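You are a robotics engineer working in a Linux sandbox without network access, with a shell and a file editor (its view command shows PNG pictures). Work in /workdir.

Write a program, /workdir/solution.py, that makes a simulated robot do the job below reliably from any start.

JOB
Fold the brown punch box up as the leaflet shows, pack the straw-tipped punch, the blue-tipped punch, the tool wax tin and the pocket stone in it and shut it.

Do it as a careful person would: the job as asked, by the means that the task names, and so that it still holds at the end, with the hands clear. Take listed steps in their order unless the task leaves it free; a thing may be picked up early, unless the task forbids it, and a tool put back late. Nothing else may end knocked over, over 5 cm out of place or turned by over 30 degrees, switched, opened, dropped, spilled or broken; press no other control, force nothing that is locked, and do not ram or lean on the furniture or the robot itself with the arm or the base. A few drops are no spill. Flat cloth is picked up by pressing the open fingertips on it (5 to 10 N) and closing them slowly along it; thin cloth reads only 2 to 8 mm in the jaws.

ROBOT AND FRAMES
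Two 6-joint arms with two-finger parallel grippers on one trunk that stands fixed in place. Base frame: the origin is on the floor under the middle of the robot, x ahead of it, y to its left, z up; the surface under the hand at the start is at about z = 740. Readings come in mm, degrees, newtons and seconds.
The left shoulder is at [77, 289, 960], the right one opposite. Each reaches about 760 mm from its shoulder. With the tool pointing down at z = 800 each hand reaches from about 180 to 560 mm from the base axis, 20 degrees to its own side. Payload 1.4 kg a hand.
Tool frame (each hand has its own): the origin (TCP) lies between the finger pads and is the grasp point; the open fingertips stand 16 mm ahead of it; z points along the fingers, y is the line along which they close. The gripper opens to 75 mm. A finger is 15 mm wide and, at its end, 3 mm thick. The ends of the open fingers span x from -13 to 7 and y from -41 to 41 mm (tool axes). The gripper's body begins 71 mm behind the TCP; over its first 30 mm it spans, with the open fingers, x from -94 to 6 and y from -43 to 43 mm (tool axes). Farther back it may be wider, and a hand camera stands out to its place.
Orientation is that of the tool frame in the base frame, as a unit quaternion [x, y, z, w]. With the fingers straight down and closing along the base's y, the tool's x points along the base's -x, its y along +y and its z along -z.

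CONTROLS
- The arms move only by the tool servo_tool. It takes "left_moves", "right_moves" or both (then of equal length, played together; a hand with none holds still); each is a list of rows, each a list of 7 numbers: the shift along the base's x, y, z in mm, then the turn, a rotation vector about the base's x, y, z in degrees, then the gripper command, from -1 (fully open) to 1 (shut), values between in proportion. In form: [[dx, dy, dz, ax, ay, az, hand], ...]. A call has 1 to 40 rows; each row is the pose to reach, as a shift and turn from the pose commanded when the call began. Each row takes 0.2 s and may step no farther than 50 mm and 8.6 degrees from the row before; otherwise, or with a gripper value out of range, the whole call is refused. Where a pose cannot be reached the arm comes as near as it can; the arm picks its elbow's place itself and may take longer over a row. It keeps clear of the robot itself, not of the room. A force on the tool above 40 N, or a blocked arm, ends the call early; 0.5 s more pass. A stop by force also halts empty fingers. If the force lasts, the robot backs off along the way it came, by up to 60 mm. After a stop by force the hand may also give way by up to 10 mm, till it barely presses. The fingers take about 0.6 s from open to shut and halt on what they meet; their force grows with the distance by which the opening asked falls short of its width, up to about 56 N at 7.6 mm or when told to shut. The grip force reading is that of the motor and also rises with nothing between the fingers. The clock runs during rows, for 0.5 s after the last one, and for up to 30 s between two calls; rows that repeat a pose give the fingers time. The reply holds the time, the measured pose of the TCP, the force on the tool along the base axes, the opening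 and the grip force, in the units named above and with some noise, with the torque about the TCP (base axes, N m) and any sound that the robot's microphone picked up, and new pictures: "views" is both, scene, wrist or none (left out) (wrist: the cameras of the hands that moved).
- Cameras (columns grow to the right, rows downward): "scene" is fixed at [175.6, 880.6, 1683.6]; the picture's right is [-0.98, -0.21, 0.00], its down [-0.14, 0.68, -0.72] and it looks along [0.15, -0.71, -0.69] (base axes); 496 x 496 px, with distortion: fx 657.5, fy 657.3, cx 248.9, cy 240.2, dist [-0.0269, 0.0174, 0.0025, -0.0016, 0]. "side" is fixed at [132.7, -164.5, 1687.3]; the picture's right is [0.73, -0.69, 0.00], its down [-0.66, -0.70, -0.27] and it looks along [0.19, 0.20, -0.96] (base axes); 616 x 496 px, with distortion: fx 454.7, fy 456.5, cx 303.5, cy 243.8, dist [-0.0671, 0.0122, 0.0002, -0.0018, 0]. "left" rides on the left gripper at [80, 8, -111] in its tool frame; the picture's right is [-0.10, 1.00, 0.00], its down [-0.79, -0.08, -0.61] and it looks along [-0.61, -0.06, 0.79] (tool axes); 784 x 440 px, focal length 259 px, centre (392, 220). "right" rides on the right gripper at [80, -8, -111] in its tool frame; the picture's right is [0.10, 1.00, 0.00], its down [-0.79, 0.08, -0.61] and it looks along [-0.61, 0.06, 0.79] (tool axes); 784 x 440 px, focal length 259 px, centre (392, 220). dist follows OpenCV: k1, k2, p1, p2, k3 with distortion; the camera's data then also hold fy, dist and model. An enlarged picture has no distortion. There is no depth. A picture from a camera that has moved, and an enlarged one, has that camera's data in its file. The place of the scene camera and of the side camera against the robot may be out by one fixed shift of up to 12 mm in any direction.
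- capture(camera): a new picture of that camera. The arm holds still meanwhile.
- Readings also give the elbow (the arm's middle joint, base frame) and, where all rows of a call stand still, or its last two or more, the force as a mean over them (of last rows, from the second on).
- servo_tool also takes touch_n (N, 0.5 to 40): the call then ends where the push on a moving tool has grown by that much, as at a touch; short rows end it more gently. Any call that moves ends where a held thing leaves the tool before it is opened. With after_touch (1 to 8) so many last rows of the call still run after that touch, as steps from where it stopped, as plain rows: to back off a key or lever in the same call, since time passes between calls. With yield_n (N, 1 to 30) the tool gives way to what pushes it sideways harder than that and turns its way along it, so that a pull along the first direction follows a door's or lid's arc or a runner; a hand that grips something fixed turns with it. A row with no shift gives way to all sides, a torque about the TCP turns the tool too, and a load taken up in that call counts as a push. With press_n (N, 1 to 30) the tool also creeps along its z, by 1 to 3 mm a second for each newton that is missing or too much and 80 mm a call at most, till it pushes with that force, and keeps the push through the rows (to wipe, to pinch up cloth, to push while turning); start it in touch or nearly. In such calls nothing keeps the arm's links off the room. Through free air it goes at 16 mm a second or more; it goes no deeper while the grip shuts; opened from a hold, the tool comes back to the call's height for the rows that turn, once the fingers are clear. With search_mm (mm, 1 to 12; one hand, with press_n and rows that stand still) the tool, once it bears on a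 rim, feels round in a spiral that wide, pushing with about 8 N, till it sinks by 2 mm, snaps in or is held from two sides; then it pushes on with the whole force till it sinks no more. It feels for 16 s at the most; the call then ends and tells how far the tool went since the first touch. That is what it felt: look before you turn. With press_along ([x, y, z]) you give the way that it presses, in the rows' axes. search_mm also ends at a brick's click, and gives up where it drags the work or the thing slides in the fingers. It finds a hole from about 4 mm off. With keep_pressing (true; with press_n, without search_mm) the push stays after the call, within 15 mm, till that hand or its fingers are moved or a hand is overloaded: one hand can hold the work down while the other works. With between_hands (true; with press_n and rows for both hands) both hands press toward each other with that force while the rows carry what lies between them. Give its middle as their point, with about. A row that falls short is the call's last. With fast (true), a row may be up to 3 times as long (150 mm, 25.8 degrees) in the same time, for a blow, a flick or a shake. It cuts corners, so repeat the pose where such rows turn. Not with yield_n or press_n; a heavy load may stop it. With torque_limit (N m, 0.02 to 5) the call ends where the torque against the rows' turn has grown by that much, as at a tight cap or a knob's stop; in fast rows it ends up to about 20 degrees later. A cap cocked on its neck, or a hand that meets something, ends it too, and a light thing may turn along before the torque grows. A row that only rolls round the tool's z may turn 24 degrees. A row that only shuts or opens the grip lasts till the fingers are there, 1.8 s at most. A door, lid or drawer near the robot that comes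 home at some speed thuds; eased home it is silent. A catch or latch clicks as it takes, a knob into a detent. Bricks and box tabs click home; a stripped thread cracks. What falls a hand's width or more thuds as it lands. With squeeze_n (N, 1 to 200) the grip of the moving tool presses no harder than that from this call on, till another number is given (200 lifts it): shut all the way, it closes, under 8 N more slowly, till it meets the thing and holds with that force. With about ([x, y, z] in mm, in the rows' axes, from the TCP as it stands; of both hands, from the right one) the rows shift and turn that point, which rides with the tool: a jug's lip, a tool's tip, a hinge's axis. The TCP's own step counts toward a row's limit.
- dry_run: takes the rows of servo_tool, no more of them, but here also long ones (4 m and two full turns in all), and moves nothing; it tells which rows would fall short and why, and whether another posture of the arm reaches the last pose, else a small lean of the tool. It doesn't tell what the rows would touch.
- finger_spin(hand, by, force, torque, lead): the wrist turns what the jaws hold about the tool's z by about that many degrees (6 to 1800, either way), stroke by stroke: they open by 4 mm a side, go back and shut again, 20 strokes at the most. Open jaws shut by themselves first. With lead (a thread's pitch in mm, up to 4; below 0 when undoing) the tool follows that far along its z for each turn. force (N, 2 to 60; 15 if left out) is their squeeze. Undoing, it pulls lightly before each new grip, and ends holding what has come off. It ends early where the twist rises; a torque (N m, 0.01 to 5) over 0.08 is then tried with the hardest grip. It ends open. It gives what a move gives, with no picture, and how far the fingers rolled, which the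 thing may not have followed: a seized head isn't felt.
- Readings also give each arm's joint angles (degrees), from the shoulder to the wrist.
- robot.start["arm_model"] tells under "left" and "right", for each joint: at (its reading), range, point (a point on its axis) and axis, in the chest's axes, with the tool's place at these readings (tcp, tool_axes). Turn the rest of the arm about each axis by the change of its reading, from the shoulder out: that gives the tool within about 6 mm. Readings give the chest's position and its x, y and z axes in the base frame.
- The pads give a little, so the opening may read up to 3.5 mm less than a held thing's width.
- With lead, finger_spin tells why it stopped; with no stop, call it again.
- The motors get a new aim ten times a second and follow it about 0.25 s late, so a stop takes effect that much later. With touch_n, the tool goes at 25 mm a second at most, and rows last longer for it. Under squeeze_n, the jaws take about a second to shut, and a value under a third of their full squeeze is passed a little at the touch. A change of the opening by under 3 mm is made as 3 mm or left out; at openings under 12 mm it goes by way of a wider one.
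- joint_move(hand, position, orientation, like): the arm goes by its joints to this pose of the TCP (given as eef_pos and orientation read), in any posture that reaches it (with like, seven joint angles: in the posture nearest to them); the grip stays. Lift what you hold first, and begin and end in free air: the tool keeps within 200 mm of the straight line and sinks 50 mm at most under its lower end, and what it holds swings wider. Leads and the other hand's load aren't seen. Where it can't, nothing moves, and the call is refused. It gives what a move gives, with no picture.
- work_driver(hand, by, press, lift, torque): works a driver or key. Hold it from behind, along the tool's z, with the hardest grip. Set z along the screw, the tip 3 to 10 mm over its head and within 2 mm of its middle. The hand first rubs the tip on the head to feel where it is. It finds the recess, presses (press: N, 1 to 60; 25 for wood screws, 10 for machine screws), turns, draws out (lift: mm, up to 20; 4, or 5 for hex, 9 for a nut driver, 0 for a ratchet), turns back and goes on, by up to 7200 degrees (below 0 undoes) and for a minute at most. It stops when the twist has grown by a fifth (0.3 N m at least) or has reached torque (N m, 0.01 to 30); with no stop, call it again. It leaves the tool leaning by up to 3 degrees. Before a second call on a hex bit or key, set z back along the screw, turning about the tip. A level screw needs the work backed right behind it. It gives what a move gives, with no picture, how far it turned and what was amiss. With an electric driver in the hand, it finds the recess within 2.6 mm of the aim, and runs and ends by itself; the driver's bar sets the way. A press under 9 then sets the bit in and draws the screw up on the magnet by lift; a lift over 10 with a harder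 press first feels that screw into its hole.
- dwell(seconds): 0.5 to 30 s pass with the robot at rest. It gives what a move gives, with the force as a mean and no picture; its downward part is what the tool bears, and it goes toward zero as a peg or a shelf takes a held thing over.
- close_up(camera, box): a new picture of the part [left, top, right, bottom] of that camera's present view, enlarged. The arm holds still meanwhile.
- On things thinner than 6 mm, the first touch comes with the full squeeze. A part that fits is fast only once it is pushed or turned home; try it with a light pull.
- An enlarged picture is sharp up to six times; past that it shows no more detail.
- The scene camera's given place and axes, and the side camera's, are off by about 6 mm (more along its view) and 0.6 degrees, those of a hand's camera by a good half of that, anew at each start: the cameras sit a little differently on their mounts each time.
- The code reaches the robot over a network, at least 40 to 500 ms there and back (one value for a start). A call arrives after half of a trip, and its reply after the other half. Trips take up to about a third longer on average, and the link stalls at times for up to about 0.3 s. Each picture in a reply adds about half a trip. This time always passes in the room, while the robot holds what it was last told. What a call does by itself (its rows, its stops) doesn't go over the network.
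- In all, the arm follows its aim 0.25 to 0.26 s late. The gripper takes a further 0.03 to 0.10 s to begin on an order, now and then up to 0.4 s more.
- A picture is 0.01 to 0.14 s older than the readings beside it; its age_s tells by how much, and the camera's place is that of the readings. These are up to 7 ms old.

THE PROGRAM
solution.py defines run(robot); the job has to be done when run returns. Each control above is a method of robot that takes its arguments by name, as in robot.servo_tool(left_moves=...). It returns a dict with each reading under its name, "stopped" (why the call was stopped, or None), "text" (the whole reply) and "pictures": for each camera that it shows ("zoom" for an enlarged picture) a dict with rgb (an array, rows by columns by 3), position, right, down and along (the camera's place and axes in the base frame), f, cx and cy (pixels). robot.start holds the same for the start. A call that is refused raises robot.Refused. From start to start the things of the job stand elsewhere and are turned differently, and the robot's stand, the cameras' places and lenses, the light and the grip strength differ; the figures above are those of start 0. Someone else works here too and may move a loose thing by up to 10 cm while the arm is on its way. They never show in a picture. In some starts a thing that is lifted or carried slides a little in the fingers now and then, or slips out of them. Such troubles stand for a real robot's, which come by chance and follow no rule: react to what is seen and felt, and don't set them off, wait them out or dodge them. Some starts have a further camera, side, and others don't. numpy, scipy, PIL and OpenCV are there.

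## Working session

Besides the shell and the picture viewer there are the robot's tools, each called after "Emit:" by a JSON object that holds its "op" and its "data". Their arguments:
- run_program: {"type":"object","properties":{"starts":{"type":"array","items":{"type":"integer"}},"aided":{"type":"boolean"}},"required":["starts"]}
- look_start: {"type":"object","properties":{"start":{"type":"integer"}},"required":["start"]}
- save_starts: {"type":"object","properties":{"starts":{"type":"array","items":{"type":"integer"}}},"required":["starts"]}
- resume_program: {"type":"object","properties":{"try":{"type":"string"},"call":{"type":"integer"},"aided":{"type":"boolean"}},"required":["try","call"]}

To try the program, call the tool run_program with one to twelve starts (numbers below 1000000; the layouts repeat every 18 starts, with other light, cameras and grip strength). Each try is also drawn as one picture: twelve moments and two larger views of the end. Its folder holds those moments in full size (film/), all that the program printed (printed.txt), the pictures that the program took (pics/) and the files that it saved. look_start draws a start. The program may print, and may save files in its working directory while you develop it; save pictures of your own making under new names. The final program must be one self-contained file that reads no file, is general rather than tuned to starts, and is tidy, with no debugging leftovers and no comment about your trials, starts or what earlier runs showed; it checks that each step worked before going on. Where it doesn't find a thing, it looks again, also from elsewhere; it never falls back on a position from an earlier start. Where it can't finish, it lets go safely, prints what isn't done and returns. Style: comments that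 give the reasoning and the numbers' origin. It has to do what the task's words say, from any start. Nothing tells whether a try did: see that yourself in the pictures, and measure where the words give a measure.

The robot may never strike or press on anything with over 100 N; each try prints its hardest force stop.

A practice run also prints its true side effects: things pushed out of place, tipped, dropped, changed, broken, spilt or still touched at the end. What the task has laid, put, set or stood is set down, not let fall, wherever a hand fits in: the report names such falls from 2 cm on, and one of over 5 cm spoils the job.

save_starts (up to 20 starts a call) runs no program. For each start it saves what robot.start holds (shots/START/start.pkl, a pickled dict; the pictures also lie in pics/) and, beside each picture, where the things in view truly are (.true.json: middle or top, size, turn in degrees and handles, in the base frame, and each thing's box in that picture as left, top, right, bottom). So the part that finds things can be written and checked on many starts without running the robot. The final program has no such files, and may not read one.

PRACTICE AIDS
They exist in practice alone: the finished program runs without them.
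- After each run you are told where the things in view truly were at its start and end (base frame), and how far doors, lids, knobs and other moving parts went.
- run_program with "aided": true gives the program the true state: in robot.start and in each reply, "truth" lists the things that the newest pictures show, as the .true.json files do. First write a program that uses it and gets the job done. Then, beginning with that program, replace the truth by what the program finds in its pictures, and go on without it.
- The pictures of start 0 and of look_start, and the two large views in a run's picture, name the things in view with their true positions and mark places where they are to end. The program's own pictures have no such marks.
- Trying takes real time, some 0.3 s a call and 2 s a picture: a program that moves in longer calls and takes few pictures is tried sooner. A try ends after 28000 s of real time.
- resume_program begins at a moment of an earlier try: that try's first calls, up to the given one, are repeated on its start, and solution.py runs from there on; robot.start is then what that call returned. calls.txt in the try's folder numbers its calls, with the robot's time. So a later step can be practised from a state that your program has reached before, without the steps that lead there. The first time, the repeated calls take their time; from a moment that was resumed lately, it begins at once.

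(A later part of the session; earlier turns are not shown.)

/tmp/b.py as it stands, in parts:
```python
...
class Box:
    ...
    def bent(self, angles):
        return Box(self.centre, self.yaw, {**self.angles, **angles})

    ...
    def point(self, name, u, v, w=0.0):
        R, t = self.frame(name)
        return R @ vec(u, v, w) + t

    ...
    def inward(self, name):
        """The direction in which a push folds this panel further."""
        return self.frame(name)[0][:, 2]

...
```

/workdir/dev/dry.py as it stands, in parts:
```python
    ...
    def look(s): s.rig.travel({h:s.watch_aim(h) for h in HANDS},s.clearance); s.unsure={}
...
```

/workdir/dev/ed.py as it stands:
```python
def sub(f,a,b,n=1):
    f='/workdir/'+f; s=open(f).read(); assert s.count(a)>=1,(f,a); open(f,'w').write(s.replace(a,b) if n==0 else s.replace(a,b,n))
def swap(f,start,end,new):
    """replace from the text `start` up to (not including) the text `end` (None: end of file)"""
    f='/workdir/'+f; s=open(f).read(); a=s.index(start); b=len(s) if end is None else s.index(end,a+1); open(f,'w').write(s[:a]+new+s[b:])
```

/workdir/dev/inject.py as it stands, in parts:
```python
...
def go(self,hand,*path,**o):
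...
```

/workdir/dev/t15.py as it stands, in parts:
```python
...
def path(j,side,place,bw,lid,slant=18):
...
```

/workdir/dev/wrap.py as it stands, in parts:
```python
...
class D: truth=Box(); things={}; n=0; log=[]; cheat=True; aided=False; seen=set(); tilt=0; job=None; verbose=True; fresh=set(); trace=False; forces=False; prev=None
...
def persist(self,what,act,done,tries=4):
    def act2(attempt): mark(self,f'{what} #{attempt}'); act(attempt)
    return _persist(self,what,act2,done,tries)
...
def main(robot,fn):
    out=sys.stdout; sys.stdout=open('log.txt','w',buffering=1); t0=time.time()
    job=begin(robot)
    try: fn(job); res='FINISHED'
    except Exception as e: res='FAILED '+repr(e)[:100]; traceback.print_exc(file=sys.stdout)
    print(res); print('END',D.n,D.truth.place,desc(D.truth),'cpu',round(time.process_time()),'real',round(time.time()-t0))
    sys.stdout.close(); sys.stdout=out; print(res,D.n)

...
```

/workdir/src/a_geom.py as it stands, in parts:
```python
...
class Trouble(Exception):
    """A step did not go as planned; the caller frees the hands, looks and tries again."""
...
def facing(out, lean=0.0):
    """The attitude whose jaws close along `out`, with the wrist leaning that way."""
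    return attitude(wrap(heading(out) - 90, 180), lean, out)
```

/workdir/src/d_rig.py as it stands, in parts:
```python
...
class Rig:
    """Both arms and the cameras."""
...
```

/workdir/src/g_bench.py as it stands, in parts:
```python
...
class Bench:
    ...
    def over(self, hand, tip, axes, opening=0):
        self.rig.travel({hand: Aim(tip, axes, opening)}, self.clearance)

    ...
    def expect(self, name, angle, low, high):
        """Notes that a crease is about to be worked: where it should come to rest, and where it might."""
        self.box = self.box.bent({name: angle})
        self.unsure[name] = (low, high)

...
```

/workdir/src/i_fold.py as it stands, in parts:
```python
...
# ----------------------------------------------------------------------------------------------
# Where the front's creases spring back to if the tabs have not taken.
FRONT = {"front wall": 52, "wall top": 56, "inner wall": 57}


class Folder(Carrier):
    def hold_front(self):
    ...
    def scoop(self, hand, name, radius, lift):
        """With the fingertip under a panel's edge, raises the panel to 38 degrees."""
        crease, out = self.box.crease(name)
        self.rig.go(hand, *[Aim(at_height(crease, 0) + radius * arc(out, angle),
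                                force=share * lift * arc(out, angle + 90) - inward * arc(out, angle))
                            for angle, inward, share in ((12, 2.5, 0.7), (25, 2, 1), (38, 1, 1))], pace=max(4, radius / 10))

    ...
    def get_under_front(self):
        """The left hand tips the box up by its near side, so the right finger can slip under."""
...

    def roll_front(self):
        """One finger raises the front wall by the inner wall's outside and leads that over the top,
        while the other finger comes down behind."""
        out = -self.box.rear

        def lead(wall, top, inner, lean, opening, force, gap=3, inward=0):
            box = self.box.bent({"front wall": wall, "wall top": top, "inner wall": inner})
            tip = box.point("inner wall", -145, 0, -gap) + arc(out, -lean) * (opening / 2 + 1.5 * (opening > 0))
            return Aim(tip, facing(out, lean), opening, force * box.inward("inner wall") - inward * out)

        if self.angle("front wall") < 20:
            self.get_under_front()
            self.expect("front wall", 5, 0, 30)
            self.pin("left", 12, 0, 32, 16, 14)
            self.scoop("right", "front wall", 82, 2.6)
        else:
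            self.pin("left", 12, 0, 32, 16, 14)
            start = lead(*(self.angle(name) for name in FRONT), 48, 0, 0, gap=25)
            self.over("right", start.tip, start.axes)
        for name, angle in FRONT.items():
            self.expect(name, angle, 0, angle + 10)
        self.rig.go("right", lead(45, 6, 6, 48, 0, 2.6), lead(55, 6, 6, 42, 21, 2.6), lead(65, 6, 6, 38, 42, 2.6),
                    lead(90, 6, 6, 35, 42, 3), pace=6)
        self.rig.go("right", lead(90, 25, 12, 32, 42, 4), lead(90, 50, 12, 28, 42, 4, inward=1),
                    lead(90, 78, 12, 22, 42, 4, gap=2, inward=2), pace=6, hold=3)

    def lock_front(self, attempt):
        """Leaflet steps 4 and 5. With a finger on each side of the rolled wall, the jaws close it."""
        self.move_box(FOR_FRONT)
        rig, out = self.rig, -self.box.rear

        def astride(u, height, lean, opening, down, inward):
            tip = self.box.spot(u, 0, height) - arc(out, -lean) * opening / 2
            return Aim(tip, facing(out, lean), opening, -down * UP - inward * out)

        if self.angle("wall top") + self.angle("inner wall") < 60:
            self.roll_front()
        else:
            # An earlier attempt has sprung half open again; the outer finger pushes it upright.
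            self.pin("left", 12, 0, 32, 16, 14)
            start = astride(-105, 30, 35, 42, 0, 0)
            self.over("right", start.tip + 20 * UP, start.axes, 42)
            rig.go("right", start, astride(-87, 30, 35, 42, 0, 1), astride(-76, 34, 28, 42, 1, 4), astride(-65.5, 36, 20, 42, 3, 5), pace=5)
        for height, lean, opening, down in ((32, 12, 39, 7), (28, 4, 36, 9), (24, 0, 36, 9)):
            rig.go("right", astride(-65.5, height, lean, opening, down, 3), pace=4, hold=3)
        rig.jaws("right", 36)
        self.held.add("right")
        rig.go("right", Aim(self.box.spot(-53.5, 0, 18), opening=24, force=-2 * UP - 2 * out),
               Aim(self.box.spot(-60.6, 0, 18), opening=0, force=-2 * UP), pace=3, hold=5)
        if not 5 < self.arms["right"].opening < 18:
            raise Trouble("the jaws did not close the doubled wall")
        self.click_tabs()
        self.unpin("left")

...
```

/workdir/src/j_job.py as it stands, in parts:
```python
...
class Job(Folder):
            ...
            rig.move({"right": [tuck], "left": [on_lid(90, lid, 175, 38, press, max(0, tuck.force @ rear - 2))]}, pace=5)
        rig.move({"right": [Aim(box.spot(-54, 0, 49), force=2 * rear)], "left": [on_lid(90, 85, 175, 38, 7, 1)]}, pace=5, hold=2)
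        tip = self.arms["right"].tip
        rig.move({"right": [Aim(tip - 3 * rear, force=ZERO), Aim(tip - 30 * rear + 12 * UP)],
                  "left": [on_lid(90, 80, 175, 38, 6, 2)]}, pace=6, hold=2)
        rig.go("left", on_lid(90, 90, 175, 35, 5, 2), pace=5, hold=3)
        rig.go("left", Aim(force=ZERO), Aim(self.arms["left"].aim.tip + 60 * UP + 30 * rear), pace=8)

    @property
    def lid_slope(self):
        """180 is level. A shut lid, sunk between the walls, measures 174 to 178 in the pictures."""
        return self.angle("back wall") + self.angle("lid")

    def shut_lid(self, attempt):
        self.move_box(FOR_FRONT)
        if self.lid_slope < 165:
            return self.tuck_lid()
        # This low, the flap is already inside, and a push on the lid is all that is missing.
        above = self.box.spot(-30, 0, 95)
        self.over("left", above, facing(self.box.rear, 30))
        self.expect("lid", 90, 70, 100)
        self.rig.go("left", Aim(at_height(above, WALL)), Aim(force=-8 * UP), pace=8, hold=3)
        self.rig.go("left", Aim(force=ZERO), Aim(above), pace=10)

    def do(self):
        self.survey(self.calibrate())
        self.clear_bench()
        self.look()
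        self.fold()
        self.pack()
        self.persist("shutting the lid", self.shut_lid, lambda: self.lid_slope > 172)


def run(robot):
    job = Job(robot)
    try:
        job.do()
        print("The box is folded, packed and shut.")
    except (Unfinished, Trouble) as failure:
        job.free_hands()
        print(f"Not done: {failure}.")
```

```bash
cd /workdir; cat >> dev/inject.py <<'E'
CUTS=[]  # (function name, nth move within it): raise Trouble after that move
_move=Rig.move
class C: n=0
def move(self,paths,pace=30,hold=1):
    _move(self,paths,pace,hold)
    fr=sys._getframe(1)
    while fr.f_code.co_filename.endswith(('d_rig.py','inject.py')): fr=fr.f_back
    if CUTS and fr.f_code.co_name==CUTS[0][0]:
        C.n+=1
        if C.n==CUTS[0][1]: C.n=0; raise Trouble(f'CUT {CUTS.pop(0)}')
Rig.move=move
E
cat > solution.py <<'E'
import sys; sys.path[:0]=['/workdir/dev']
from inject import *
D.cheat=False
CUTS+=[('roll_front',1),('roll_front',2),('lock_front',5)]
def f(job): job.persist("locking the front wall", job.lock_front, lambda: job.locked,5)
def run(robot): main(robot,f)
E
```

```text
(no output)
```

Emit:
{"op": "resume_program", "data": {"try": "094_start48", "call": 284, "aided": true}}

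```text
start 48: the program ran to its end; ended at 724 s after 114 calls; force stops 1, the hardest at 40 N; side effects: none; picture: runs/097_start48/film.png
truly, at the start (base frame, mm): brown punch box middle [435.0, 44.0, 741.0], turned -120.0 degrees; straw-tipped punch middle [377.0, 244.0, 749.0], turned -98.0 degrees; brown punch box inside top [437.0, 44.0, 743.0], turned -120.0 degrees; blue-tipped punch middle [513.0, 215.0, 748.0], turned -127.0 degrees; tool wax tin middle [560.0, -234.0, 749.0], turned -25.0 degrees; pocket stone middle [476.0, -237.0, 748.0], turned 93.0 degrees; brown punch box inner wall middle [316.0, 114.0, 741.0], turned to 0.0 degrees (shut 90.0, open 0.0); brown punch box wall top middle [338.0, 101.0, 741.0], turned to -0.0 degrees (shut 90.0, open 0.0); brown punch box front wall middle [360.0, 88.0, 741.0], turned to -0.0 degrees (shut 90.0, open 0.0); brown punch box left front ear middle [408.0, 175.0, 741.0], turned to -0.0 degrees (shut 90.0, open 0.0); brown punch box right front ear middle [308.0, 4.0, 741.0], turned to -0.0 degrees (shut 90.0, open 0.0); brown punch box left side middle [485.0, 130.0, 741.0], turned to -0.0 degrees (shut 90.0, open 0.0); brown punch box right side middle [386.0, -41.0, 741.0], turned to -0.0 degrees (shut 90.0, open 0.0); brown punch box back wall middle [510.0, 1.0, 741.0], turned to -0.0 degrees (shut 90.0, open 0.0); brown punch box left back ear middle [560.0, 87.0, 741.0], turned to 0.0 degrees (shut 90.0, open 0.0); brown punch box right back ear middle [460.0, -84.0, 741.0], turned to 0.0 degrees (shut 90.0, open 0.0)
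truly, at the end (base frame, mm): brown punch box middle [387.0, -40.0, 742.0], turned 1.0 degrees; straw-tipped punch middle [373.0, 336.0, 749.0], turned -180.0 degrees; brown punch box inside top [387.0, -38.0, 743.0], turned 1.0 degrees; blue-tipped punch middle [514.0, 267.0, 748.0], turned -90.0 degrees; tool wax tin middle [560.0, -234.0, 749.0], turned -25.0 degrees; pocket stone middle [523.0, -316.0, 748.0], turned 91.0 degrees; brown punch box inner wall middle [388.0, -150.0, 785.0], turned to 1.5 degrees (shut 90.0, open 0.0); brown punch box wall top middle [388.0, -147.0, 760.0], turned to 64.1 degrees (shut 90.0, open 0.0); brown punch box lid middle [384.0, 128.0, 742.0], turned to 0.0 degrees (shut 90.0, open 0.0); brown punch box front wall middle [388.0, -126.0, 749.0], turned to 19.0 degrees (shut 90.0, open 0.0); brown punch box right front ear middle [436.0, -105.0, 764.0], turned to 81.0 degrees (shut 90.0, open 0.0); brown punch box left front ear middle [339.0, -106.0, 764.0], turned to 80.8 degrees (shut 90.0, open 0.0); brown punch box lid flap middle [383.0, 205.0, 742.0], turned to 0.0 degrees (shut 90.0, open 0.0); brown punch box back wall middle [385.0, 47.0, 741.0], turned to -0.0 degrees (shut 90.0, open 0.0); brown punch box left lid wing middle [296.0, 130.0, 742.0], turned to 0.1 degrees (shut 90.0, open 0.0); brown punch box right lid wing middle [473.0, 132.0, 742.0], turned to 0.5 degrees (shut 90.0, open 0.0)
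truly, parts that move: brown punch box inner wall turns from 90 (shut) to 0 (open) degrees: 0 at the start, 0 to 13.1 on the way, 1.5 at the end; brown punch box wall top turns from 90 (shut) to 0 (open) degrees: -0 at the start, -0 to 105 on the way, 64.1 at the end; brown punch box front wall turns from 90 (shut) to 0 (open) degrees: -0 at the start, -0.7 to 90.9 on the way, 19 at the end; brown punch box left front ear turns from 90 (shut) to 0 (open) degrees: -0 at the start, -39 to 143.6 on the way, 80.8 at the end; brown punch box right front ear turns from 90 (shut) to 0 (open) degrees: -0 at the start, -37.1 to 144.3 on the way, 81 at the end; brown punch box left side turns from 90 (shut) to 0 (open) degrees: -0 at the start, -0 to 93.3 on the way, 89.4 at the end; brown punch box right side turns from 90 (shut) to 0 (open) degrees: -0 at the start, -0 to 92 on the way, 89.5 at the end; brown punch box back wall turns from 90 (shut) to 0 (open) degrees: -0 at the start, -0.8 to 1.6 on the way, -0 at the end
FAILED Unfinished('locking the front wall') 398
```

```bash
cd /workdir; cat runs/097*/log.txt | cut -c1-170
```

```text
MARK locking the front wall #0 call 285 t 525.8
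  291 pinch/glance ok n197 0.99 d[-2.2  0.8 -0.3] 
  303 pin/glance ok n171 0.64 d[-5.5  1.8  0.6] fw=2+9
  scoop 305 front wall 85.4 2.6 -> r 79.7
locking the front wall: CUT ('roll_front', 1); trying again
  314 persist/look ok n563 0.81 d[-4.8 -0.6 -0.1] fw=46+0 wt=1-2 iw=1+1 ls=86+7
MARK locking the front wall #1 call 315 t 579.7
  318 pin/glance ok n204 0.70 d[-3.4  0.3  0.2] ls=86+7
locking the front wall: CUT ('roll_front', 2); trying again
  332 persist/look ok n541 0.77 d[-4.5 -0.  -0. ] fw=51+4 wt=31-5 iw=1-0 ls=85+8
MARK locking the front wall #2 call 333 t 611.8
  336 pin/glance ok n204 0.80 d[-3.8  0.1  0.1] wt=31-6 ls=85+8
locking the front wall: the jaws did not close the doubled wall; trying again
  355 persist/look ok n551 0.73 d[-4.  -0.5 -1. ] fw=52+7 wt=48-6 iw=1-3 rfe=88-7
MARK locking the front wall #3 call 356 t 653.0
  358 pin/glance ok n247 0.90 d[-4.9 -0.5 -1. ] fw=52+8 wt=48-5
locking the front wall: CUT ('lock_front', 5); trying again
  373 persist/look ok n591 0.82 d[-3.9  0.6 -0.8] fw=52+4 wt=57-51 iw=2+51 rfe=88-5
MARK locking the front wall #4 call 374 t 685.9
  377 pin/glance ok n270 0.95 d[-5.9 -0.5 -1. ] wt=57-52 iw=2+50
  !! 386 servo_tool [] stopped in row 7 (right hand): the force on the tool passed its limit at 40 N (the readings are from after the stop); the commanded pose is now the
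  JM 387 left
  JM 388 right
locking the front wall: stopped in row 7 (right hand): the force on the tool passed its limit at 40 N (the readings are from after the stop); the commanded pose is now th
  398 persist/look ok n562 0.82 d[-4.5  0.1 -0.6] fw=19+5 wt=64-2 iw=2+0
Traceback (most recent call last):
  File "/workdir/dev/wrap.py", line 120, in main
    try: fn(job); res='FINISHED'
         ~~^^^^^
  File "solution.py", line 5, in f
    def f(job): job.persist("locking the front wall", job.lock_front, lambda: job.locked,5)
                ~~~~~~~~~~~^^^^^^^^^^^^^^^^^^^^^^^^^^^^^^^^^^^^^^^^^^^^^^^^^^^^^^^^^^^^^^^^
  File "/workdir/dev/wrap.py", line 96, in persist
    return _persist(self,what,act2,done,tries)
  File "/workdir/src/g_bench.py", line 117, in persist
    raise Unfinished(what)
g_bench.Unfinished: locking the front wall
FAILED Unfinished('locking the front wall')
END 398 [387. -40.  91.] fw=19 wt=64 iw=2 ls=89 lfe=81 lbe=94 rs=90 rfe=81 rbe=93 cpu 11 real 234
```

```bash
cd /workdir; cat > /tmp/e.py <<'E'
import sys; sys.path[:0]=['/workdir/dev']
from ed import *
f='src/i_fold.py'
swap(f,'    def roll_front(self)','    def lock_front','''    @property
    def curl(self):
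        """The two creases of the wall top lie too close together to be told apart in a picture."""
        return self.angle("wall top") + self.angle("inner wall")

    def roll_front(self):
        """One finger raises the front wall by the inner wall's outside and leads that over the top,
        while the other finger comes down behind."""
        out, wall, curl = -self.box.rear, self.angle("front wall"), self.curl

        def lead(wall, top, inner, lean, opening, force, gap=3, inward=0):
            # A curl left by an earlier attempt shortens the lever.
            box = self.box.bent({"front wall": wall, "wall top": max(top, curl + 5), "inner wall": inner})
            tip = box.point("inner wall", -145, 0, -gap) + arc(out, -lean) * (opening / 2 + 1.5 * (opening > 0))
            force = force and max(force, 2.4 + curl / 35)
            return Aim(tip, facing(out, lean), opening, force * box.inward("inner wall") - inward * out)

        if wall < 20 and curl < 20:
            self.get_under_front()
            self.expect("front wall", 5, 0, 30)
            self.pin("left", 12, 0, 32, 16, 14)
            self.scoop("right", "front wall", 82, 2.6)
        else:
            self.pin("left", 12, 0, 32, 16, 14)
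            start = lead(wall, 0, 0, 48, 0, 0, gap=22)
            self.over("right", start.tip, start.axes)
            self.rig.go("right", *[lead(angle, 6, 6, 48, 0, 2.6) for angle in np.linspace(wall, 45, 3)], pace=6)
        self.expect_sprung_front()
        self.rig.go("right", lead(45, 6, 6, 48, 0, 2.6), lead(55, 6, 6, 42, 21, 2.6), lead(65, 6, 6, 38, 42, 2.6),
                    lead(90, 6, 6, 35, 42, 3), pace=6)
        self.rig.go("right", lead(90, 25, 12, 32, 42, 4), lead(90, 50, 12, 28, 42, 4, inward=1),
                    lead(90, 78, 12, 22, 42, 4, gap=2, inward=2), pace=6, hold=3)

    def expect_sprung_front(self):
        """Where the front's creases spring back to if the tabs have not taken."""
        for name, angle in (("front wall", 52), ("wall top", 56), ("inner wall", 57)):
            self.expect(name, angle, 0, angle + 10)

''')
sub(f,'''# Where the front's creases spring back to if the tabs have not taken.
FRONT = {"front wall": 52, "wall top": 56, "inner wall": 57}


''','')
sub(f,'''        if self.angle("wall top") + self.angle("inner wall") < 60:''','''        if self.curl < 75:''')
sub(f,'''            start = astride(-105, 30, 35, 42, 0, 0)
''','''            self.expect_sprung_front()
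            start = astride(-105, 30, 35, 42, 0, 0)
''')
sub('dev/inject.py',"CUTS=[]  #","_pp=Bench.free_hands\ndef fh(self): C.n=0; _pp(self)\nBench.free_hands=fh\nCUTS=[]  #")
E
python3 /tmp/e.py; cat > solution.py <<'E'
import sys; sys.path[:0]=['/workdir/dev']
from inject import *
D.cheat=False; D.trace='scene'
CUTS+=[('roll_front',2),('lock_front',2),('lock_front',4)]
def f(job): job.persist("locking the front wall", job.lock_front, lambda: job.locked,5)
def run(robot): main(robot,f)
E
```

```text
(no output)
```

Emit:
{"op": "resume_program", "data": {"try": "094_start48", "call": 284, "aided": true}}

```text
start 48: the program ran to its end; ended at 710 s after 175 calls; force stops 0; side effects: none; picture: runs/098_start48/film.png
truly, at the start (base frame, mm): brown punch box middle [435.0, 44.0, 741.0], turned -120.0 degrees; straw-tipped punch middle [377.0, 244.0, 749.0], turned -98.0 degrees; brown punch box inside top [437.0, 44.0, 743.0], turned -120.0 degrees; blue-tipped punch middle [513.0, 215.0, 748.0], turned -127.0 degrees; tool wax tin middle [560.0, -234.0, 749.0], turned -25.0 degrees; pocket stone middle [476.0, -237.0, 748.0], turned 93.0 degrees; brown punch box inner wall middle [316.0, 114.0, 741.0], turned to 0.0 degrees (shut 90.0, open 0.0); brown punch box wall top middle [338.0, 101.0, 741.0], turned to -0.0 degrees (shut 90.0, open 0.0); brown punch box front wall middle [360.0, 88.0, 741.0], turned to -0.0 degrees (shut 90.0, open 0.0); brown punch box left front ear middle [408.0, 175.0, 741.0], turned to -0.0 degrees (shut 90.0, open 0.0); brown punch box right front ear middle [308.0, 4.0, 741.0], turned to -0.0 degrees (shut 90.0, open 0.0); brown punch box left side middle [485.0, 130.0, 741.0], turned to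 -0.0 degrees (shut 90.0, open 0.0); brown punch box right side middle [386.0, -41.0, 741.0], turned to -0.0 degrees (shut 90.0, open 0.0); brown punch box back wall middle [510.0, 1.0, 741.0], turned to -0.0 degrees (shut 90.0, open 0.0); brown punch box left back ear middle [560.0, 87.0, 741.0], turned to 0.0 degrees (shut 90.0, open 0.0); brown punch box right back ear middle [460.0, -84.0, 741.0], turned to 0.0 degrees (shut 90.0, open 0.0)
truly, at the end (base frame, mm): brown punch box middle [387.0, -49.0, 741.0], turned 0.0 degrees; straw-tipped punch middle [373.0, 336.0, 749.0], turned -180.0 degrees; brown punch box inside top [387.0, -47.0, 743.0], turned 0.0 degrees; blue-tipped punch middle [514.0, 267.0, 748.0], turned -90.0 degrees; tool wax tin middle [560.0, -234.0, 749.0], turned -25.0 degrees; pocket stone middle [523.0, -316.0, 748.0], turned 91.0 degrees; brown punch box wall top middle [387.0, -110.0, 787.0], turned to 81.5 degrees (shut 90.0, open 0.0); brown punch box front wall middle [387.0, -113.0, 764.0], turned to 89.4 degrees (shut 90.0, open 0.0); brown punch box inner wall middle [387.0, -106.0, 765.0], turned to 97.5 degrees (shut 90.0, open 0.0); brown punch box lid middle [385.0, 119.0, 742.0], turned to -0.0 degrees (shut 90.0, open 0.0); brown punch box left front ear middle [339.0, -110.0, 764.0], turned to 89.6 degrees (shut 90.0, open 0.0); brown punch box lid flap middle [385.0, 196.0, 741.0], turned to 0.0 degrees (shut 90.0, open 0.0); brown punch box back wall middle [386.0, 38.0, 742.0], turned to 0.0 degrees (shut 90.0, open 0.0); brown punch box right lid wing middle [474.0, 123.0, 742.0], turned to 0.4 degrees (shut 90.0, open 0.0); brown punch box left lid wing middle [297.0, 121.0, 742.0], turned to 0.4 degrees (shut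 90.0, open 0.0); brown punch box right back ear middle [437.0, 11.0, 764.0], turned to 92.7 degrees (shut 90.0, open 0.0)
truly, parts that move: brown punch box inner wall turns from 90 (shut) to 0 (open) degrees: 0 at the start, 0 to 111.1 on the way, 97.5 at the end; brown punch box wall top turns from 90 (shut) to 0 (open) degrees: -0 at the start, -0 to 98.3 on the way, 81.5 at the end; brown punch box front wall turns from 90 (shut) to 0 (open) degrees: -0 at the start, -0.2 to 90.8 on the way, 89.4 at the end; brown punch box left front ear turns from 90 (shut) to 0 (open) degrees: -0 at the start, -0 to 95.5 on the way, 89.6 at the end; brown punch box right front ear turns from 90 (shut) to 0 (open) degrees: -0 at the start, -0 to 95.7 on the way, 89.6 at the end; brown punch box left side turns from 90 (shut) to 0 (open) degrees: -0 at the start, -0 to 92.1 on the way, 90.3 at the end; brown punch box right side turns from 90 (shut) to 0 (open) degrees: -0 at the start, -0 to 92 on the way, 90.2 at the end; brown punch box back wall turns from 90 (shut) to 0 (open) degrees: -0 at the start, -0 to 1.5 on the way, 0 at the end
FINISHED 459
```

```bash
cd /workdir; cat runs/098*/log.txt | cut -c1-140
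```

```text
MARK locking the front wall #0 call 285 t 525.8
    ~ 287 move 32 [388. -52.  90.] ls=92 lfe=80 lbe=95 rs=92 rfe=81 rbe=93
  290 pinch/glance ok n195 0.99 d[-3.4 -0.5 -0.5] 
    ~ 296 move 32 [385. -51.  90.] 
    ~ 300 move 32  fw=4 wt=4 iw=3
    ~ 304 let_go 218  fw=2 wt=2
    ~ 308 move 32 [386. -49.  90.] 
  311 pin/glance ok n241 0.87 d[-3.4 -1.6  0.7] fw=2+5
    ~ 313 move 32  fw=6
    ~ 315 move 32  fw=32 wt=10 iw=8 ls=88 rs=88
  scoop 315 front wall 83.0 2.7 -> r 79.4
    ~ 317 move 32  fw=88 wt=7 iw=6 ls=86 lfe=89 rs=86 rfe=89
    ~ 319 move 32  fw=91 wt=66 iw=13 lfe=94 rfe=94
locking the front wall: CUT ('roll_front', 2); trying again
    ~ 321 move 32  iw=10
    ~ 323 move 32  fw=50 wt=34 iw=1 lfe=84 rfe=84
  333 persist/look ok n576 0.82 d[-5.4  0.3 -0.2] fw=50+9 wt=34-13 iw=1+2
MARK locking the front wall #1 call 334 t 580.6
  339 pin/glance ok n245 0.96 d[-4.6  0.1  0. ] fw=50+6 wt=34-14
    ~ 347 move 32  fw=79 wt=48 iw=4 lfe=88 rfe=88
    ~ 349 move 32  fw=91 wt=58 iw=6 lfe=94 rfe=94
    ~ 351 move 32  wt=68 iw=8
    ~ 353 move 32  wt=76
locking the front wall: CUT ('lock_front', 2); trying again
    ~ 355 move 32  wt=72 lfe=94 rfe=94
    ~ 357 move 32  fw=52 wt=40 iw=1 lfe=85 rfe=85
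  369 persist/look ok n546 0.83 d[-5.2 -0.9 -0.1] fw=52-16 wt=40+8 iw=1-3
MARK locking the front wall #2 call 370 t 618.3
  377 pin/glance ok n255 0.83 d[-4.5 -0.3  0.1] fw=52-16 wt=40+8
    ~ 383 move 32  fw=56
    ~ 385 move 32  fw=84 wt=59 iw=4 lfe=89 rfe=89
    ~ 387 move 32  fw=91 wt=74 iw=8 lfe=93 rfe=93
    ~ 389 move 32  wt=96 iw=12 ls=90 rs=90
    ~ 391 move 32  wt=98 iw=24
    ~ 393 move 32  iw=35
    ~ 397 move 32  wt=70 iw=110
locking the front wall: CUT ('lock_front', 4); trying again
    ~ 401 free_hands 127  fw=88 iw=88
    ~ 403 move 32  fw=52 wt=56 iw=60 lfe=88 rfe=88
  413 persist/look ok n660 0.83 d[-5.1 -1.2 -0.1] fw=52+3 wt=56+1 iw=60-4 rfe=88-5
MARK locking the front wall #3 call 414 t 662.8
  421 pin/glance ok n350 0.96 d[-4.4 -1.1 -0. ] 
    ~ 429 move 32  fw=90 lfe=90 rfe=90
    ~ 431 move 32  fw=80 wt=63 iw=65
    ~ 433 move 32  fw=85 wt=61 iw=83
    ~ 435 move 32  iw=80
    ~ 439 move 32  fw=90 wt=69 iw=111
  !! 442 servo_tool ['heard: click, click'] None
    ~ 443 move 32  wt=82 iw=99
  459 persist/look ok n639 0.88 d[-4.8  0.6 -0.1] fw=89+0 wt=82+2 iw=98-2
FINISHED
END 459 [387. -49.  90.] fw=89 wt=82 iw=98 ls=90 lfe=90 lbe=94 rs=90 rfe=90 rbe=93 cpu 9 real 291
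```

```bash
cd /workdir; cat > solution.py <<'E'
import sys; sys.path[:0]=['/workdir/dev']
from inject import *
D.cheat=False
CUTS+=[('tuck_lid',3),('tuck_lid',10)]
def f(job):
    job.persist("shutting the lid", job.shut_lid, lambda: job.lid_slope>172)
    print('again'); job.shut_lid(1); job.look()
def run(robot): main(robot,f)
E
```

```text
(no output)
```

Emit:
{"op": "resume_program", "data": {"try": "094_start48", "call": 567, "aided": true}}

```text
start 48: the program ran to its end; ended at 1092 s after 51 calls; force stops 0; side effects: none; picture: runs/099_start48/film.png
truly, at the start (base frame, mm): brown punch box middle [435.0, 44.0, 741.0], turned -120.0 degrees; straw-tipped punch middle [377.0, 244.0, 749.0], turned -98.0 degrees; brown punch box inside top [437.0, 44.0, 743.0], turned -120.0 degrees; blue-tipped punch middle [513.0, 215.0, 748.0], turned -127.0 degrees; tool wax tin middle [560.0, -234.0, 749.0], turned -25.0 degrees; pocket stone middle [476.0, -237.0, 748.0], turned 93.0 degrees; brown punch box inner wall middle [316.0, 114.0, 741.0], turned to 0.0 degrees (shut 90.0, open 0.0); brown punch box wall top middle [338.0, 101.0, 741.0], turned to -0.0 degrees (shut 90.0, open 0.0); brown punch box front wall middle [360.0, 88.0, 741.0], turned to -0.0 degrees (shut 90.0, open 0.0); brown punch box left front ear middle [408.0, 175.0, 741.0], turned to -0.0 degrees (shut 90.0, open 0.0); brown punch box right front ear middle [308.0, 4.0, 741.0], turned to -0.0 degrees (shut 90.0, open 0.0); brown punch box left side middle [485.0, 130.0, 741.0], turned to -0.0 degrees (shut 90.0, open 0.0); brown punch box right side middle [386.0, -41.0, 741.0], turned to -0.0 degrees (shut 90.0, open 0.0); brown punch box back wall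 middle [510.0, 1.0, 741.0], turned to -0.0 degrees (shut 90.0, open 0.0); brown punch box left back ear middle [560.0, 87.0, 741.0], turned to 0.0 degrees (shut 90.0, open 0.0); brown punch box right back ear middle [460.0, -84.0, 741.0], turned to 0.0 degrees (shut 90.0, open 0.0)
truly, at the end (base frame, mm): brown punch box middle [390.0, -68.0, 741.0], turned 0.0 degrees; straw-tipped punch middle [391.0, -19.0, 752.0], turned 178.0 degrees; brown punch box inside top [390.0, -67.0, 743.0], turned 0.0 degrees; blue-tipped punch middle [390.0, -44.0, 751.0], turned -11.0 degrees; tool wax tin middle [352.0, -86.0, 752.0], turned 35.0 degrees; pocket stone middle [417.0, -98.0, 751.0], turned -180.0 degrees; brown punch box wall top middle [390.0, -129.0, 787.0], turned to 80.0 degrees (shut 90.0, open 0.0); brown punch box front wall middle [390.0, -133.0, 764.0], turned to 89.5 degrees (shut 90.0, open 0.0); brown punch box inner wall middle [390.0, -126.0, 765.0], turned to 98.9 degrees (shut 90.0, open 0.0); brown punch box lid middle [390.0, 16.0, 835.0], turned to 46.8 degrees (shut 90.0, open 0.0); brown punch box lid flap middle [390.0, -6.0, 905.0], turned to 43.1 degrees (shut 90.0, open 0.0); brown punch box left lid wing middle [318.0, -1.0, 835.0], turned to 88.1 degrees (shut 90.0, open 0.0); brown punch box left side middle [314.0, -68.0, 764.0], turned to 90.5 degrees (shut 90.0, open 0.0); brown punch box right lid wing middle [463.0, -1.0, 835.0], turned to 88.3 degrees (shut 90.0, open 0.0); brown punch box back wall middle [390.0, 10.0, 759.0], turned to 51.0 degrees (shut 90.0, open 0.0); brown punch box left back ear middle [339.0, -7.0, 764.0], turned to 88.8 degrees (shut 90.0, open 0.0)
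truly, parts that move: brown punch box inner wall turns from 90 (shut) to 0 (open) degrees: 0 at the start, 0 to 100.3 on the way, 98.9 at the end; brown punch box wall top turns from 90 (shut) to 0 (open) degrees: -0 at the start, -0 to 81 on the way, 80 at the end; brown punch box front wall turns from 90 (shut) to 0 (open) degrees: -0 at the start, -0 to 90 on the way, 89.5 at the end; brown punch box left front ear turns from 90 (shut) to 0 (open) degrees: -0 at the start, -0 to 89.6 on the way, 89.6 at the end; brown punch box right front ear turns from 90 (shut) to 0 (open) degrees: -0 at the start, -0 to -0 on the way, -0 at the end; brown punch box left side turns from 90 (shut) to 0 (open) degrees: -0 at the start, -0 to 90.5 on the way, 90.5 at the end; brown punch box right side turns from 90 (shut) to 0 (open) degrees: -0 at the start, -0 to 90.5 on the way, 90.5 at the end; brown punch box back wall turns from 90 (shut) to 0 (open) degrees: -0 at the start, -0 to 90.6 on the way, 51 at the end
FINISHED 618
```

```bash
cd /workdir; cat runs/099*/log.txt | cut -c1-160
```

```text
NO EXACT STATE /workdir/dev/state2/1011.1_403.4_406.0.pkl
MARK shutting the lid #0 call 570 t 1012.3
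MARK moving the box #0 call 571 t 1013.3
  575 pinch/glance ok n181 0.80 d[-4.5  2.8 -0.2] 
  586 persist/look ok n662 0.83 d[-6.   0.2 -0.3] 
  588 tuck_lid/glance ok n180 0.85 d[-5.1  4.3 -0.6] 
shutting the lid: CUT ('tuck_lid', 3); trying again
  599 persist/look ok n425 0.59 d[-5.4  2.7  0. ] bw=48+37 l=27+62 f=57+2
again
  609 f/look FAIL n218 0.30 d[-5.4 18.7 -1. ] bw=51+34 l=47+43 f=43+15
  609 f/look FAIL n216 0.30 R d[-5.4 18.7 -1. ] bw=51+34 l=47+43 f=43+15
  613 f/look FAIL n99 0.19 d[-5.4 18.7 -1. ] bw=51+34 l=47+43 f=43+15
  613 f/look FAIL n97 0.19 R d[-5.4 18.7 -1. ] bw=51+34 l=47+43 f=43+15
  618 f/look FAIL n300 0.34 d[-5.4 18.7 -1. ] bw=51+34 l=47+43 f=43+15
  618 f/look ok n484 0.59 R d[-3.3  2.  -0.5] bw=51+37 l=47+45 f=43+13
FINISHED
END 618 [390. -68.  90.] fw=90 wt=80 iw=99 bw=51 l=47 f=43 ls=90 lfe=90 lbe=89 lw=88 rs=90 rfe=90 rbe=89 rw=88 cpu 8 real 69
```

```bash
cd /workdir; wc -l src/*; cat src/c_view.py
```

```text
      0 src/__pycache__
     84 src/a_geom.py
    158 src/b_box.py
    259 src/c_view.py
    328 src/d_rig.py
     69 src/e_cal.py
    102 src/f_things.py
    238 src/g_bench.py
    272 src/h_carry.py
    350 src/i_fold.py
    105 src/j_job.py
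   1965 total
from b_box import *
# ----------------------------------------------------------------------------------------------
# Seeing. Colours are log ratios, which do not depend on brightness. In every camera the card is
# about 0.055 redder (log R/G) than the table, and grey things are about 0.3 less warm (log R/B).
# ----------------------------------------------------------------------------------------------
CARD_HUE = 0.055


def log_colours(rgb, blur):
    logs = np.log(cv2.GaussianBlur(rgb.astype(np.float32), (0, 0), blur) + 4)
    return logs[..., 0] - logs[..., 1], logs[..., 0] - logs[..., 2], logs.mean(2)


def disc(radius):
    return cv2.getStructuringElement(cv2.MORPH_ELLIPSE, (2 * radius + 1,) * 2)


def lookup(image, px, outside=0.0):
    """The image's values at pixel positions of any shape (..., 2)."""
    flat = (px.reshape(-1, 2) - 0.5).astype(np.float32)
    padded = np.resize(flat, (len(flat) // 1000 + 1, 1000, 2))
    values = cv2.remap(image, padded, None, cv2.INTER_LINEAR, borderValue=outside)
    return values.ravel()[:len(flat)].reshape(px.shape[:-1])


class View:
    """A picture with its camera's place and its colour maps, which count from the table's colour."""

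    def __init__(self, picture, table=None):
        self.rgb = picture["rgb"]
        self.place = picture["position"] - TABLE_TOP
        self.axes = np.array([picture[k] for k in ("right", "down", "along")]).T
        self.focal = np.array([picture["f"], picture.get("fy", picture["f"])])
        self.middle = np.array([picture["cx"], picture["cy"]])
        self.distortion = picture.get("dist")
        colours = log_colours(self.rgb, 1.3)
        self.table = self.table_colour(colours) if table is None else table
        self.red, self.warm = colours[0] - self.table[0], colours[1] - self.table[1]
        self.light = log_colours(self.rgb, 0.6)[2]
        self.shade = colours[2] - np.percentile(colours[2], 85)
        # Card in deep shadow turns redder, so what is dark without being red is not card.
        foreign = (self.warm < -0.17) | (self.red > 0.38) | ((self.shade < -1) & (self.red < CARD_HUE))
        foreign = cv2.morphologyEx(foreign.astype(np.uint8), cv2.MORPH_OPEN, disc(2))
        self.clear = 1 - cv2.dilate(foreign, disc(2)).astype(np.float32)

    def table_colour(self, colours):
        """Most of the work area is table or card, both bright and warm; the table is the less red."""
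        area = np.array([(x, y, 0.0) for x in range(270, 600, 6) for y in range(-360, 300, 6)])
        red, warm, light = (lookup(c, self.project(area), np.nan) for c in colours)
        bright = light > np.nanpercentile(light, 80) - 0.5
        wood = bright & (warm > np.percentile(warm[bright], 70) - 0.17)
        return np.percentile(red[wood], 30), np.percentile(warm[wood], 30)

    def project(self, points):
        local = (points - self.place) @ self.axes
        depth = np.maximum(local[..., 2], 1.0)
        x, y = local[..., 0] / depth, local[..., 1] / depth
        if self.distortion is not None:
            k1, k2, p1, p2, _ = self.distortion
            r2 = np.minimum(x * x + y * y, 1.0)
            gain = 1 + k1 * r2 + k2 * r2 * r2
            x, y = (x * gain + 2 * p1 * x * y + p2 * (r2 + 2 * x * x),
                    y * gain + 2 * p2 * x * y + p1 * (r2 + 2 * y * y))
        return np.stack([x, y], -1) * self.focal + self.middle

    def nudge(self, change, pivot):
        """Moves the camera: three shifts, then three turns about `pivot`."""
        R = turn(change[3:])
        self.place = pivot + R @ (self.place - pivot) + change[:3]
        self.axes = R @ self.axes


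def card_hits(frames, eye, points):
    """For each panel and point: how far beyond the point the line of sight meets the panel
    (below 0 where the panel hides the point), and NaN where it misses it."""
    R, t = frames
    start = np.einsum("kji,kj->ki", R, eye - t)[:, None]
    ray = (points - eye) @ R
    reach = -start[..., 2] / np.where(abs(ray[..., 2]) < 1e-6, 1e-6, ray[..., 2])
    on_card = panel_under(start[..., :2] + reach[..., None] * ray[..., :2]) == np.arange(len(R))[:, None]
    return np.where(on_card & (reach > 0), (reach - 1) * np.linalg.norm(points - eye, axis=1), np.nan)


class Edges:
    """The edges of a box as a view should show them. Two things mark an edge: the step of hue
    where card ends against the table, and the dark band of flutes where a cut faces the camera."""

    def __init__(self, view, box, panels):
        self.view = view
        frames = box.frames()
        chosen = np.isin(EDGE_PANEL, [NAMES.index(name) for name in panels])
        panel = EDGE_PANEL[chosen]
        R = frames[0][panel]
        place = np.einsum("nij,nj->ni", R, EDGE_PLACE[chosen]) + frames[1][panel]
        out = np.einsum("nij,nj->ni", R, EDGE_OUT[chosen])
        along = np.cross(R[:, :, 2], out)
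        to_eye = unit(view.place - place)
        across = unit(np.cross(along, to_eye))
        across *= np.where((across * out).sum(1) < 0, -1, 1)[:, None]
        px = view.project(place)
        sideways = view.project(place + across) - px
        tangent = view.project(place + along) - px
        stretch = unit(tangent) * np.maximum(3, 3.2 * np.linalg.norm(tangent, axis=1, keepdims=True))
        normal = unit(tangent)[:, ::-1] * [-1, 1]
        scale = (sideways * normal).sum(1)
        normal, scale = normal * np.sign(scale)[:, None], abs(scale)
        width = np.where(EDGE_CUT[chosen], abs((R[:, :, 2] * across).sum(1)), 1) * CARD * scale
        hits = card_hits(frames, view.place, place)
        hits[panel, np.arange(len(panel))] = np.nan
        seen = ~(hits < -3).any(0) & (abs((along * to_eye).sum(1)) < 0.95)
        seen &= ((px > 3) & (px < np.array(view.light.shape[::-1]) - 3)).all(1)
        beyond = place + across * ((width / 2 + 3.5) / np.maximum(scale, 1e-3))[:, None]
        rim = np.isnan(card_hits(frames, view.place, beyond)).all(0)
        rim &= abs((out * across).sum(1)) > 0.15
        band = EDGE_CUT[chosen] & ((out * to_eye).sum(1) > 0) & (width > 1.0)
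        keep = seen & (rim | band)
        self.panel, self.place, self.across = panel[keep], place[keep], across[keep]
        self.px, self.stretch, self.normal = px[keep], stretch[keep], normal[keep]
        self.width, self.rim, self.band = width[keep], rim[keep], band[keep]

    def evidence(self, offsets):
        """For each edge point and each offset across the edge (px): the strength of the edge
        there (1 is a clear one), and whether the picture is free of other things there."""
        def read(image, across, lengths=np.linspace(-1, 1, 6)):
            px = self.px[:, None] + (offsets + across[:, None])[..., None] * self.normal[:, None]
            return lookup(image, px + np.multiply.outer(lengths, self.stretch)[:, :, None])

        view, half = self.view, self.width / 2
        free = np.minimum(read(view.clear, half + 2.5, [0.0]), read(view.clear, -half - 2.5, [0.0]))[0] > 0.5
        within, beyond = read(view.red, half - 2).mean(0) / CARD_HUE, read(view.red, half + 2).mean(0) / CARD_HUE
        hue = (within - beyond) / 0.8 * np.clip(2.6 - 1.8 * beyond, 0, 1)
        inside = (read(view.light, half * 0.4) + read(view.light, -half * 0.4)) / 2
        sides = np.array([read(view.light, half + 1.2), read(view.light, -half - 1.2)])
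        level = sides.mean(1)
        dark = (level.min(0) + 0.3 * np.minimum(np.ptp(level, axis=0), 0.25) - inside.mean(0)) / 0.2
        fluted = (inside.std(0) - sides.std(1).mean(0)) / 0.1
        band = np.maximum(dark, 0.15 * dark) + fluted + 0.3 * np.clip(hue, -1, 1) * self.rim[:, None]
        return np.where(self.band[:, None], band, hue) * free, free

    def support(self):
        """For each edge point: 1 where the picture bears it out, -1 where not, 0 where hidden."""
        strength, free = self.evidence(np.arange(-1.5, 1.6, 0.75))
        return np.clip(2.5 * strength.max(1) - 1.4, -1, 1) * free[:, 2]


def search_box(view, box, panels, reach, spacing, yaws):
    """The best place within `reach` on a grid: card hue just inside the outline, table outside."""
    edges = Edges(view, box, panels)
    if not any(box.angles.values()):
        rim = EDGE_CUT & (panel_under((EDGE_PLACE + 8 * EDGE_OUT)[:, :2]) < 0)
        place, across = EDGE_PLACE[rim], EDGE_OUT[rim]
    else:
        R = turn(UP * box.yaw)
        place, across = (edges.place[edges.rim] - box.centre) @ R, edges.across[edges.rim] @ R
    every = max(1, len(place) // 110)
    pairs = place[::every] + np.array([-1, 1])[:, None, None] * across[::every] * max(3, spacing * 0.8)
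    hue = np.where(view.clear > 0.5, np.clip(view.red / CARD_HUE, 0, 1), np.nan).astype(np.float32)
    steps = np.arange(-reach, reach + 0.1, spacing)
    centres = box.centre + np.array([(x, y, 0) for x in steps for y in steps])
    best = (-np.inf, box)
    for yaw in box.yaw + np.asarray(yaws):
        px = view.project(centres[:, None, None] + pairs @ turn(UP * yaw).T)
        values = lookup(hue, px, np.nan)
        scores = np.nan_to_num(values[:, 0] - values[:, 1] - 0.2).sum(1)
        if scores.max() > best[0]:
            best = (scores.max(), Box(centres[scores.argmax()], wrap(yaw), box.angles))
    return best[1]


def edge_misses(view, box, panels, radius, pivot):
    """How far (px) each edge in the picture lies from the model's, how far that can be trusted,
    and how it changes with the camera's place (6), the box's (3) and each crease's angle."""
    edges = Edges(view, box, panels)
    offsets = np.arange(-radius, radius + 0.1, 0.5)
    strength, _ = edges.evidence(offsets)
    ranked = np.tanh(strength / 1.5) * (1 - 0.25 * (offsets / radius) ** 2)
    peak, rows = ranked.argmax(1), np.arange(len(strength))
    inner = np.clip(peak, 1, len(offsets) - 2)
    a, b, c = (strength[rows, inner + i] for i in (-1, 0, 1))
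    miss = offsets[inner] + 0.5 * np.clip(0.5 * (a - c) / np.minimum(a - 2 * b + c, -1e-6), -1, 1)
    trust = np.clip(2 * b - 0.8, 0, 1) * (peak == inner) * np.where(edges.band, 1, 0.6)
    pull = np.stack([((view.project(edges.place + e * 0.1) - edges.px) * edges.normal).sum(1) * 10
                     for e in np.eye(3)], 1)

    def twist(about):
        return np.radians(np.cross(edges.place - about, pull))

    columns = [-pull, -twist(pivot), pull[:, :2], twist(box.centre)[:, 2:]]
    for k, name in enumerate(NAMES[1:], 1):
        crease, into = box.crease(name)
        axis = np.cross(into, box.inward(PANELS[name][0]))
        columns.append((twist(crease) @ axis * CARRIES[edges.panel, k])[:, None])
    return miss, trust, np.hstack(columns)


def fit_box(views, box, camera_play, box_play, angle_play, panels=NAMES, radii=(9, 6, 4, 3, 2, 2)):
    """Draws the model's edges onto the pictures', by moving the cameras, the box and the creases,
    each held back by its play (one standard deviation; mm and degrees). Returns the box and the
    information that the edges give about the cameras' places and then the box's numbers."""
    shared = 6 * len(views)
    plays = np.r_[np.tile(np.repeat(camera_play, 3), len(views)), box_play[0], box_play,
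                  [angle_play.get(name, 0) for name in NAMES[1:]]]
    prior = np.diag(1 / np.maximum(plays, 1e-3) ** 2)
    total, pivot = np.zeros(len(plays)), box.centre
    for radius in radii:
        miss, trust, slopes = zip(*(edge_misses(view, box, panels, radius, pivot) for view in views))
        miss, trust = np.concatenate(miss), np.concatenate(trust)
        J = np.hstack([block_diag(*(s[:, :6] for s in slopes)), np.vstack(slopes)[:, 6:]])
        step = np.zeros(len(plays))
        for scale in np.geomspace(radius, max(0.8, radius / 4), 6):
            # Neighbouring points share their errors, hence the low weight for each.
            weight = trust / (1 + ((miss - J @ step) / scale) ** 2) ** 2 / (1.5 * scale ** 2)
            information = J.T @ (J * weight[:, None])
            step = np.linalg.solve(information + prior, J.T @ (weight * miss) - prior @ total)
        total += step
        for view, change in zip(views, step[:shared].reshape(-1, 6)):
            view.nudge(change, pivot)
        x, y, yaw, *bends = step[shared:]
        angles = {name: box.angles[name] + bend for name, bend in zip(NAMES[1:], bends) if name in angle_play}
        box = Box(box.centre + vec(x, y), wrap(box.yaw + yaw), {**box.angles, **angles})
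    return box, information


def agreement(views, box, panels=NAMES):
    """How many edge points the pictures bear out, and their share of those in sight."""
    support = np.concatenate([Edges(view, box, panels).support() for view in views])
    return (support > 0).sum(), (support > 0).sum() / max(1, (support != 0).sum())


def scan_creases(views, box, scans):
    """The box with each crease of `scans` at the angle in its range that the pictures bear out
    best. A panel carries those beyond it, so the scan starts both from what is expected and from
    the low ends."""
    def rating(trial, names):
        panels = [panel for panel in NAMES if set(names) & set(lineage(panel))]
        return sum(np.maximum(Edges(view, trial, panels).support(), -0.3).sum() for view in views)

    results = []
    for trial in (box, box.bent({name: low for name, (low, _) in scans.items()})):
        for name, (low, high) in scans.items():
            trial = max((trial.bent({name: angle}) for angle in np.arange(low, high + 1, 2.5)), key=partial(rating, names=[name]))
        results.append(trial)
    return max(results, key=partial(rating, names=scans))


def locate_box(views, box, scans, reach=0):
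    """Measures the box, starting from its last known state. `scans` gives the range of each crease
    that has just been worked. With `reach` it is first searched for that far around."""
    steady = [name for name in NAMES if not set(lineage(name)) & set(scans)]
    give = {name: 1.5 * len(views) for name in NAMES[1:] if box.angles[name] not in (0, LOCKED.get(name))}
    if reach:
        guesses = [search_box(view, box, steady, reach, 6, np.arange(-45, 46, 5)) for view in views]
        guesses = [fit_box(views, guess, (0, 0), (10, 4), {}, steady, (9, 6, 4))[0] for guess in guesses]
        box = max(guesses, key=lambda guess: agreement(views, guess, steady)[0])
    box = fit_box(views, box, (0.7, 0.15), (8, 3), give, steady, (9, 6, 4, 3))[0]
    box = scan_creases(views, box, scans) if scans else box
    return fit_box(views, box, (0.7, 0.15), (3, 1), {**give, **dict.fromkeys(scans, 3)}, radii=(4, 3, 2, 2))[0]

wc: src/__pycache__: Is a directory
```

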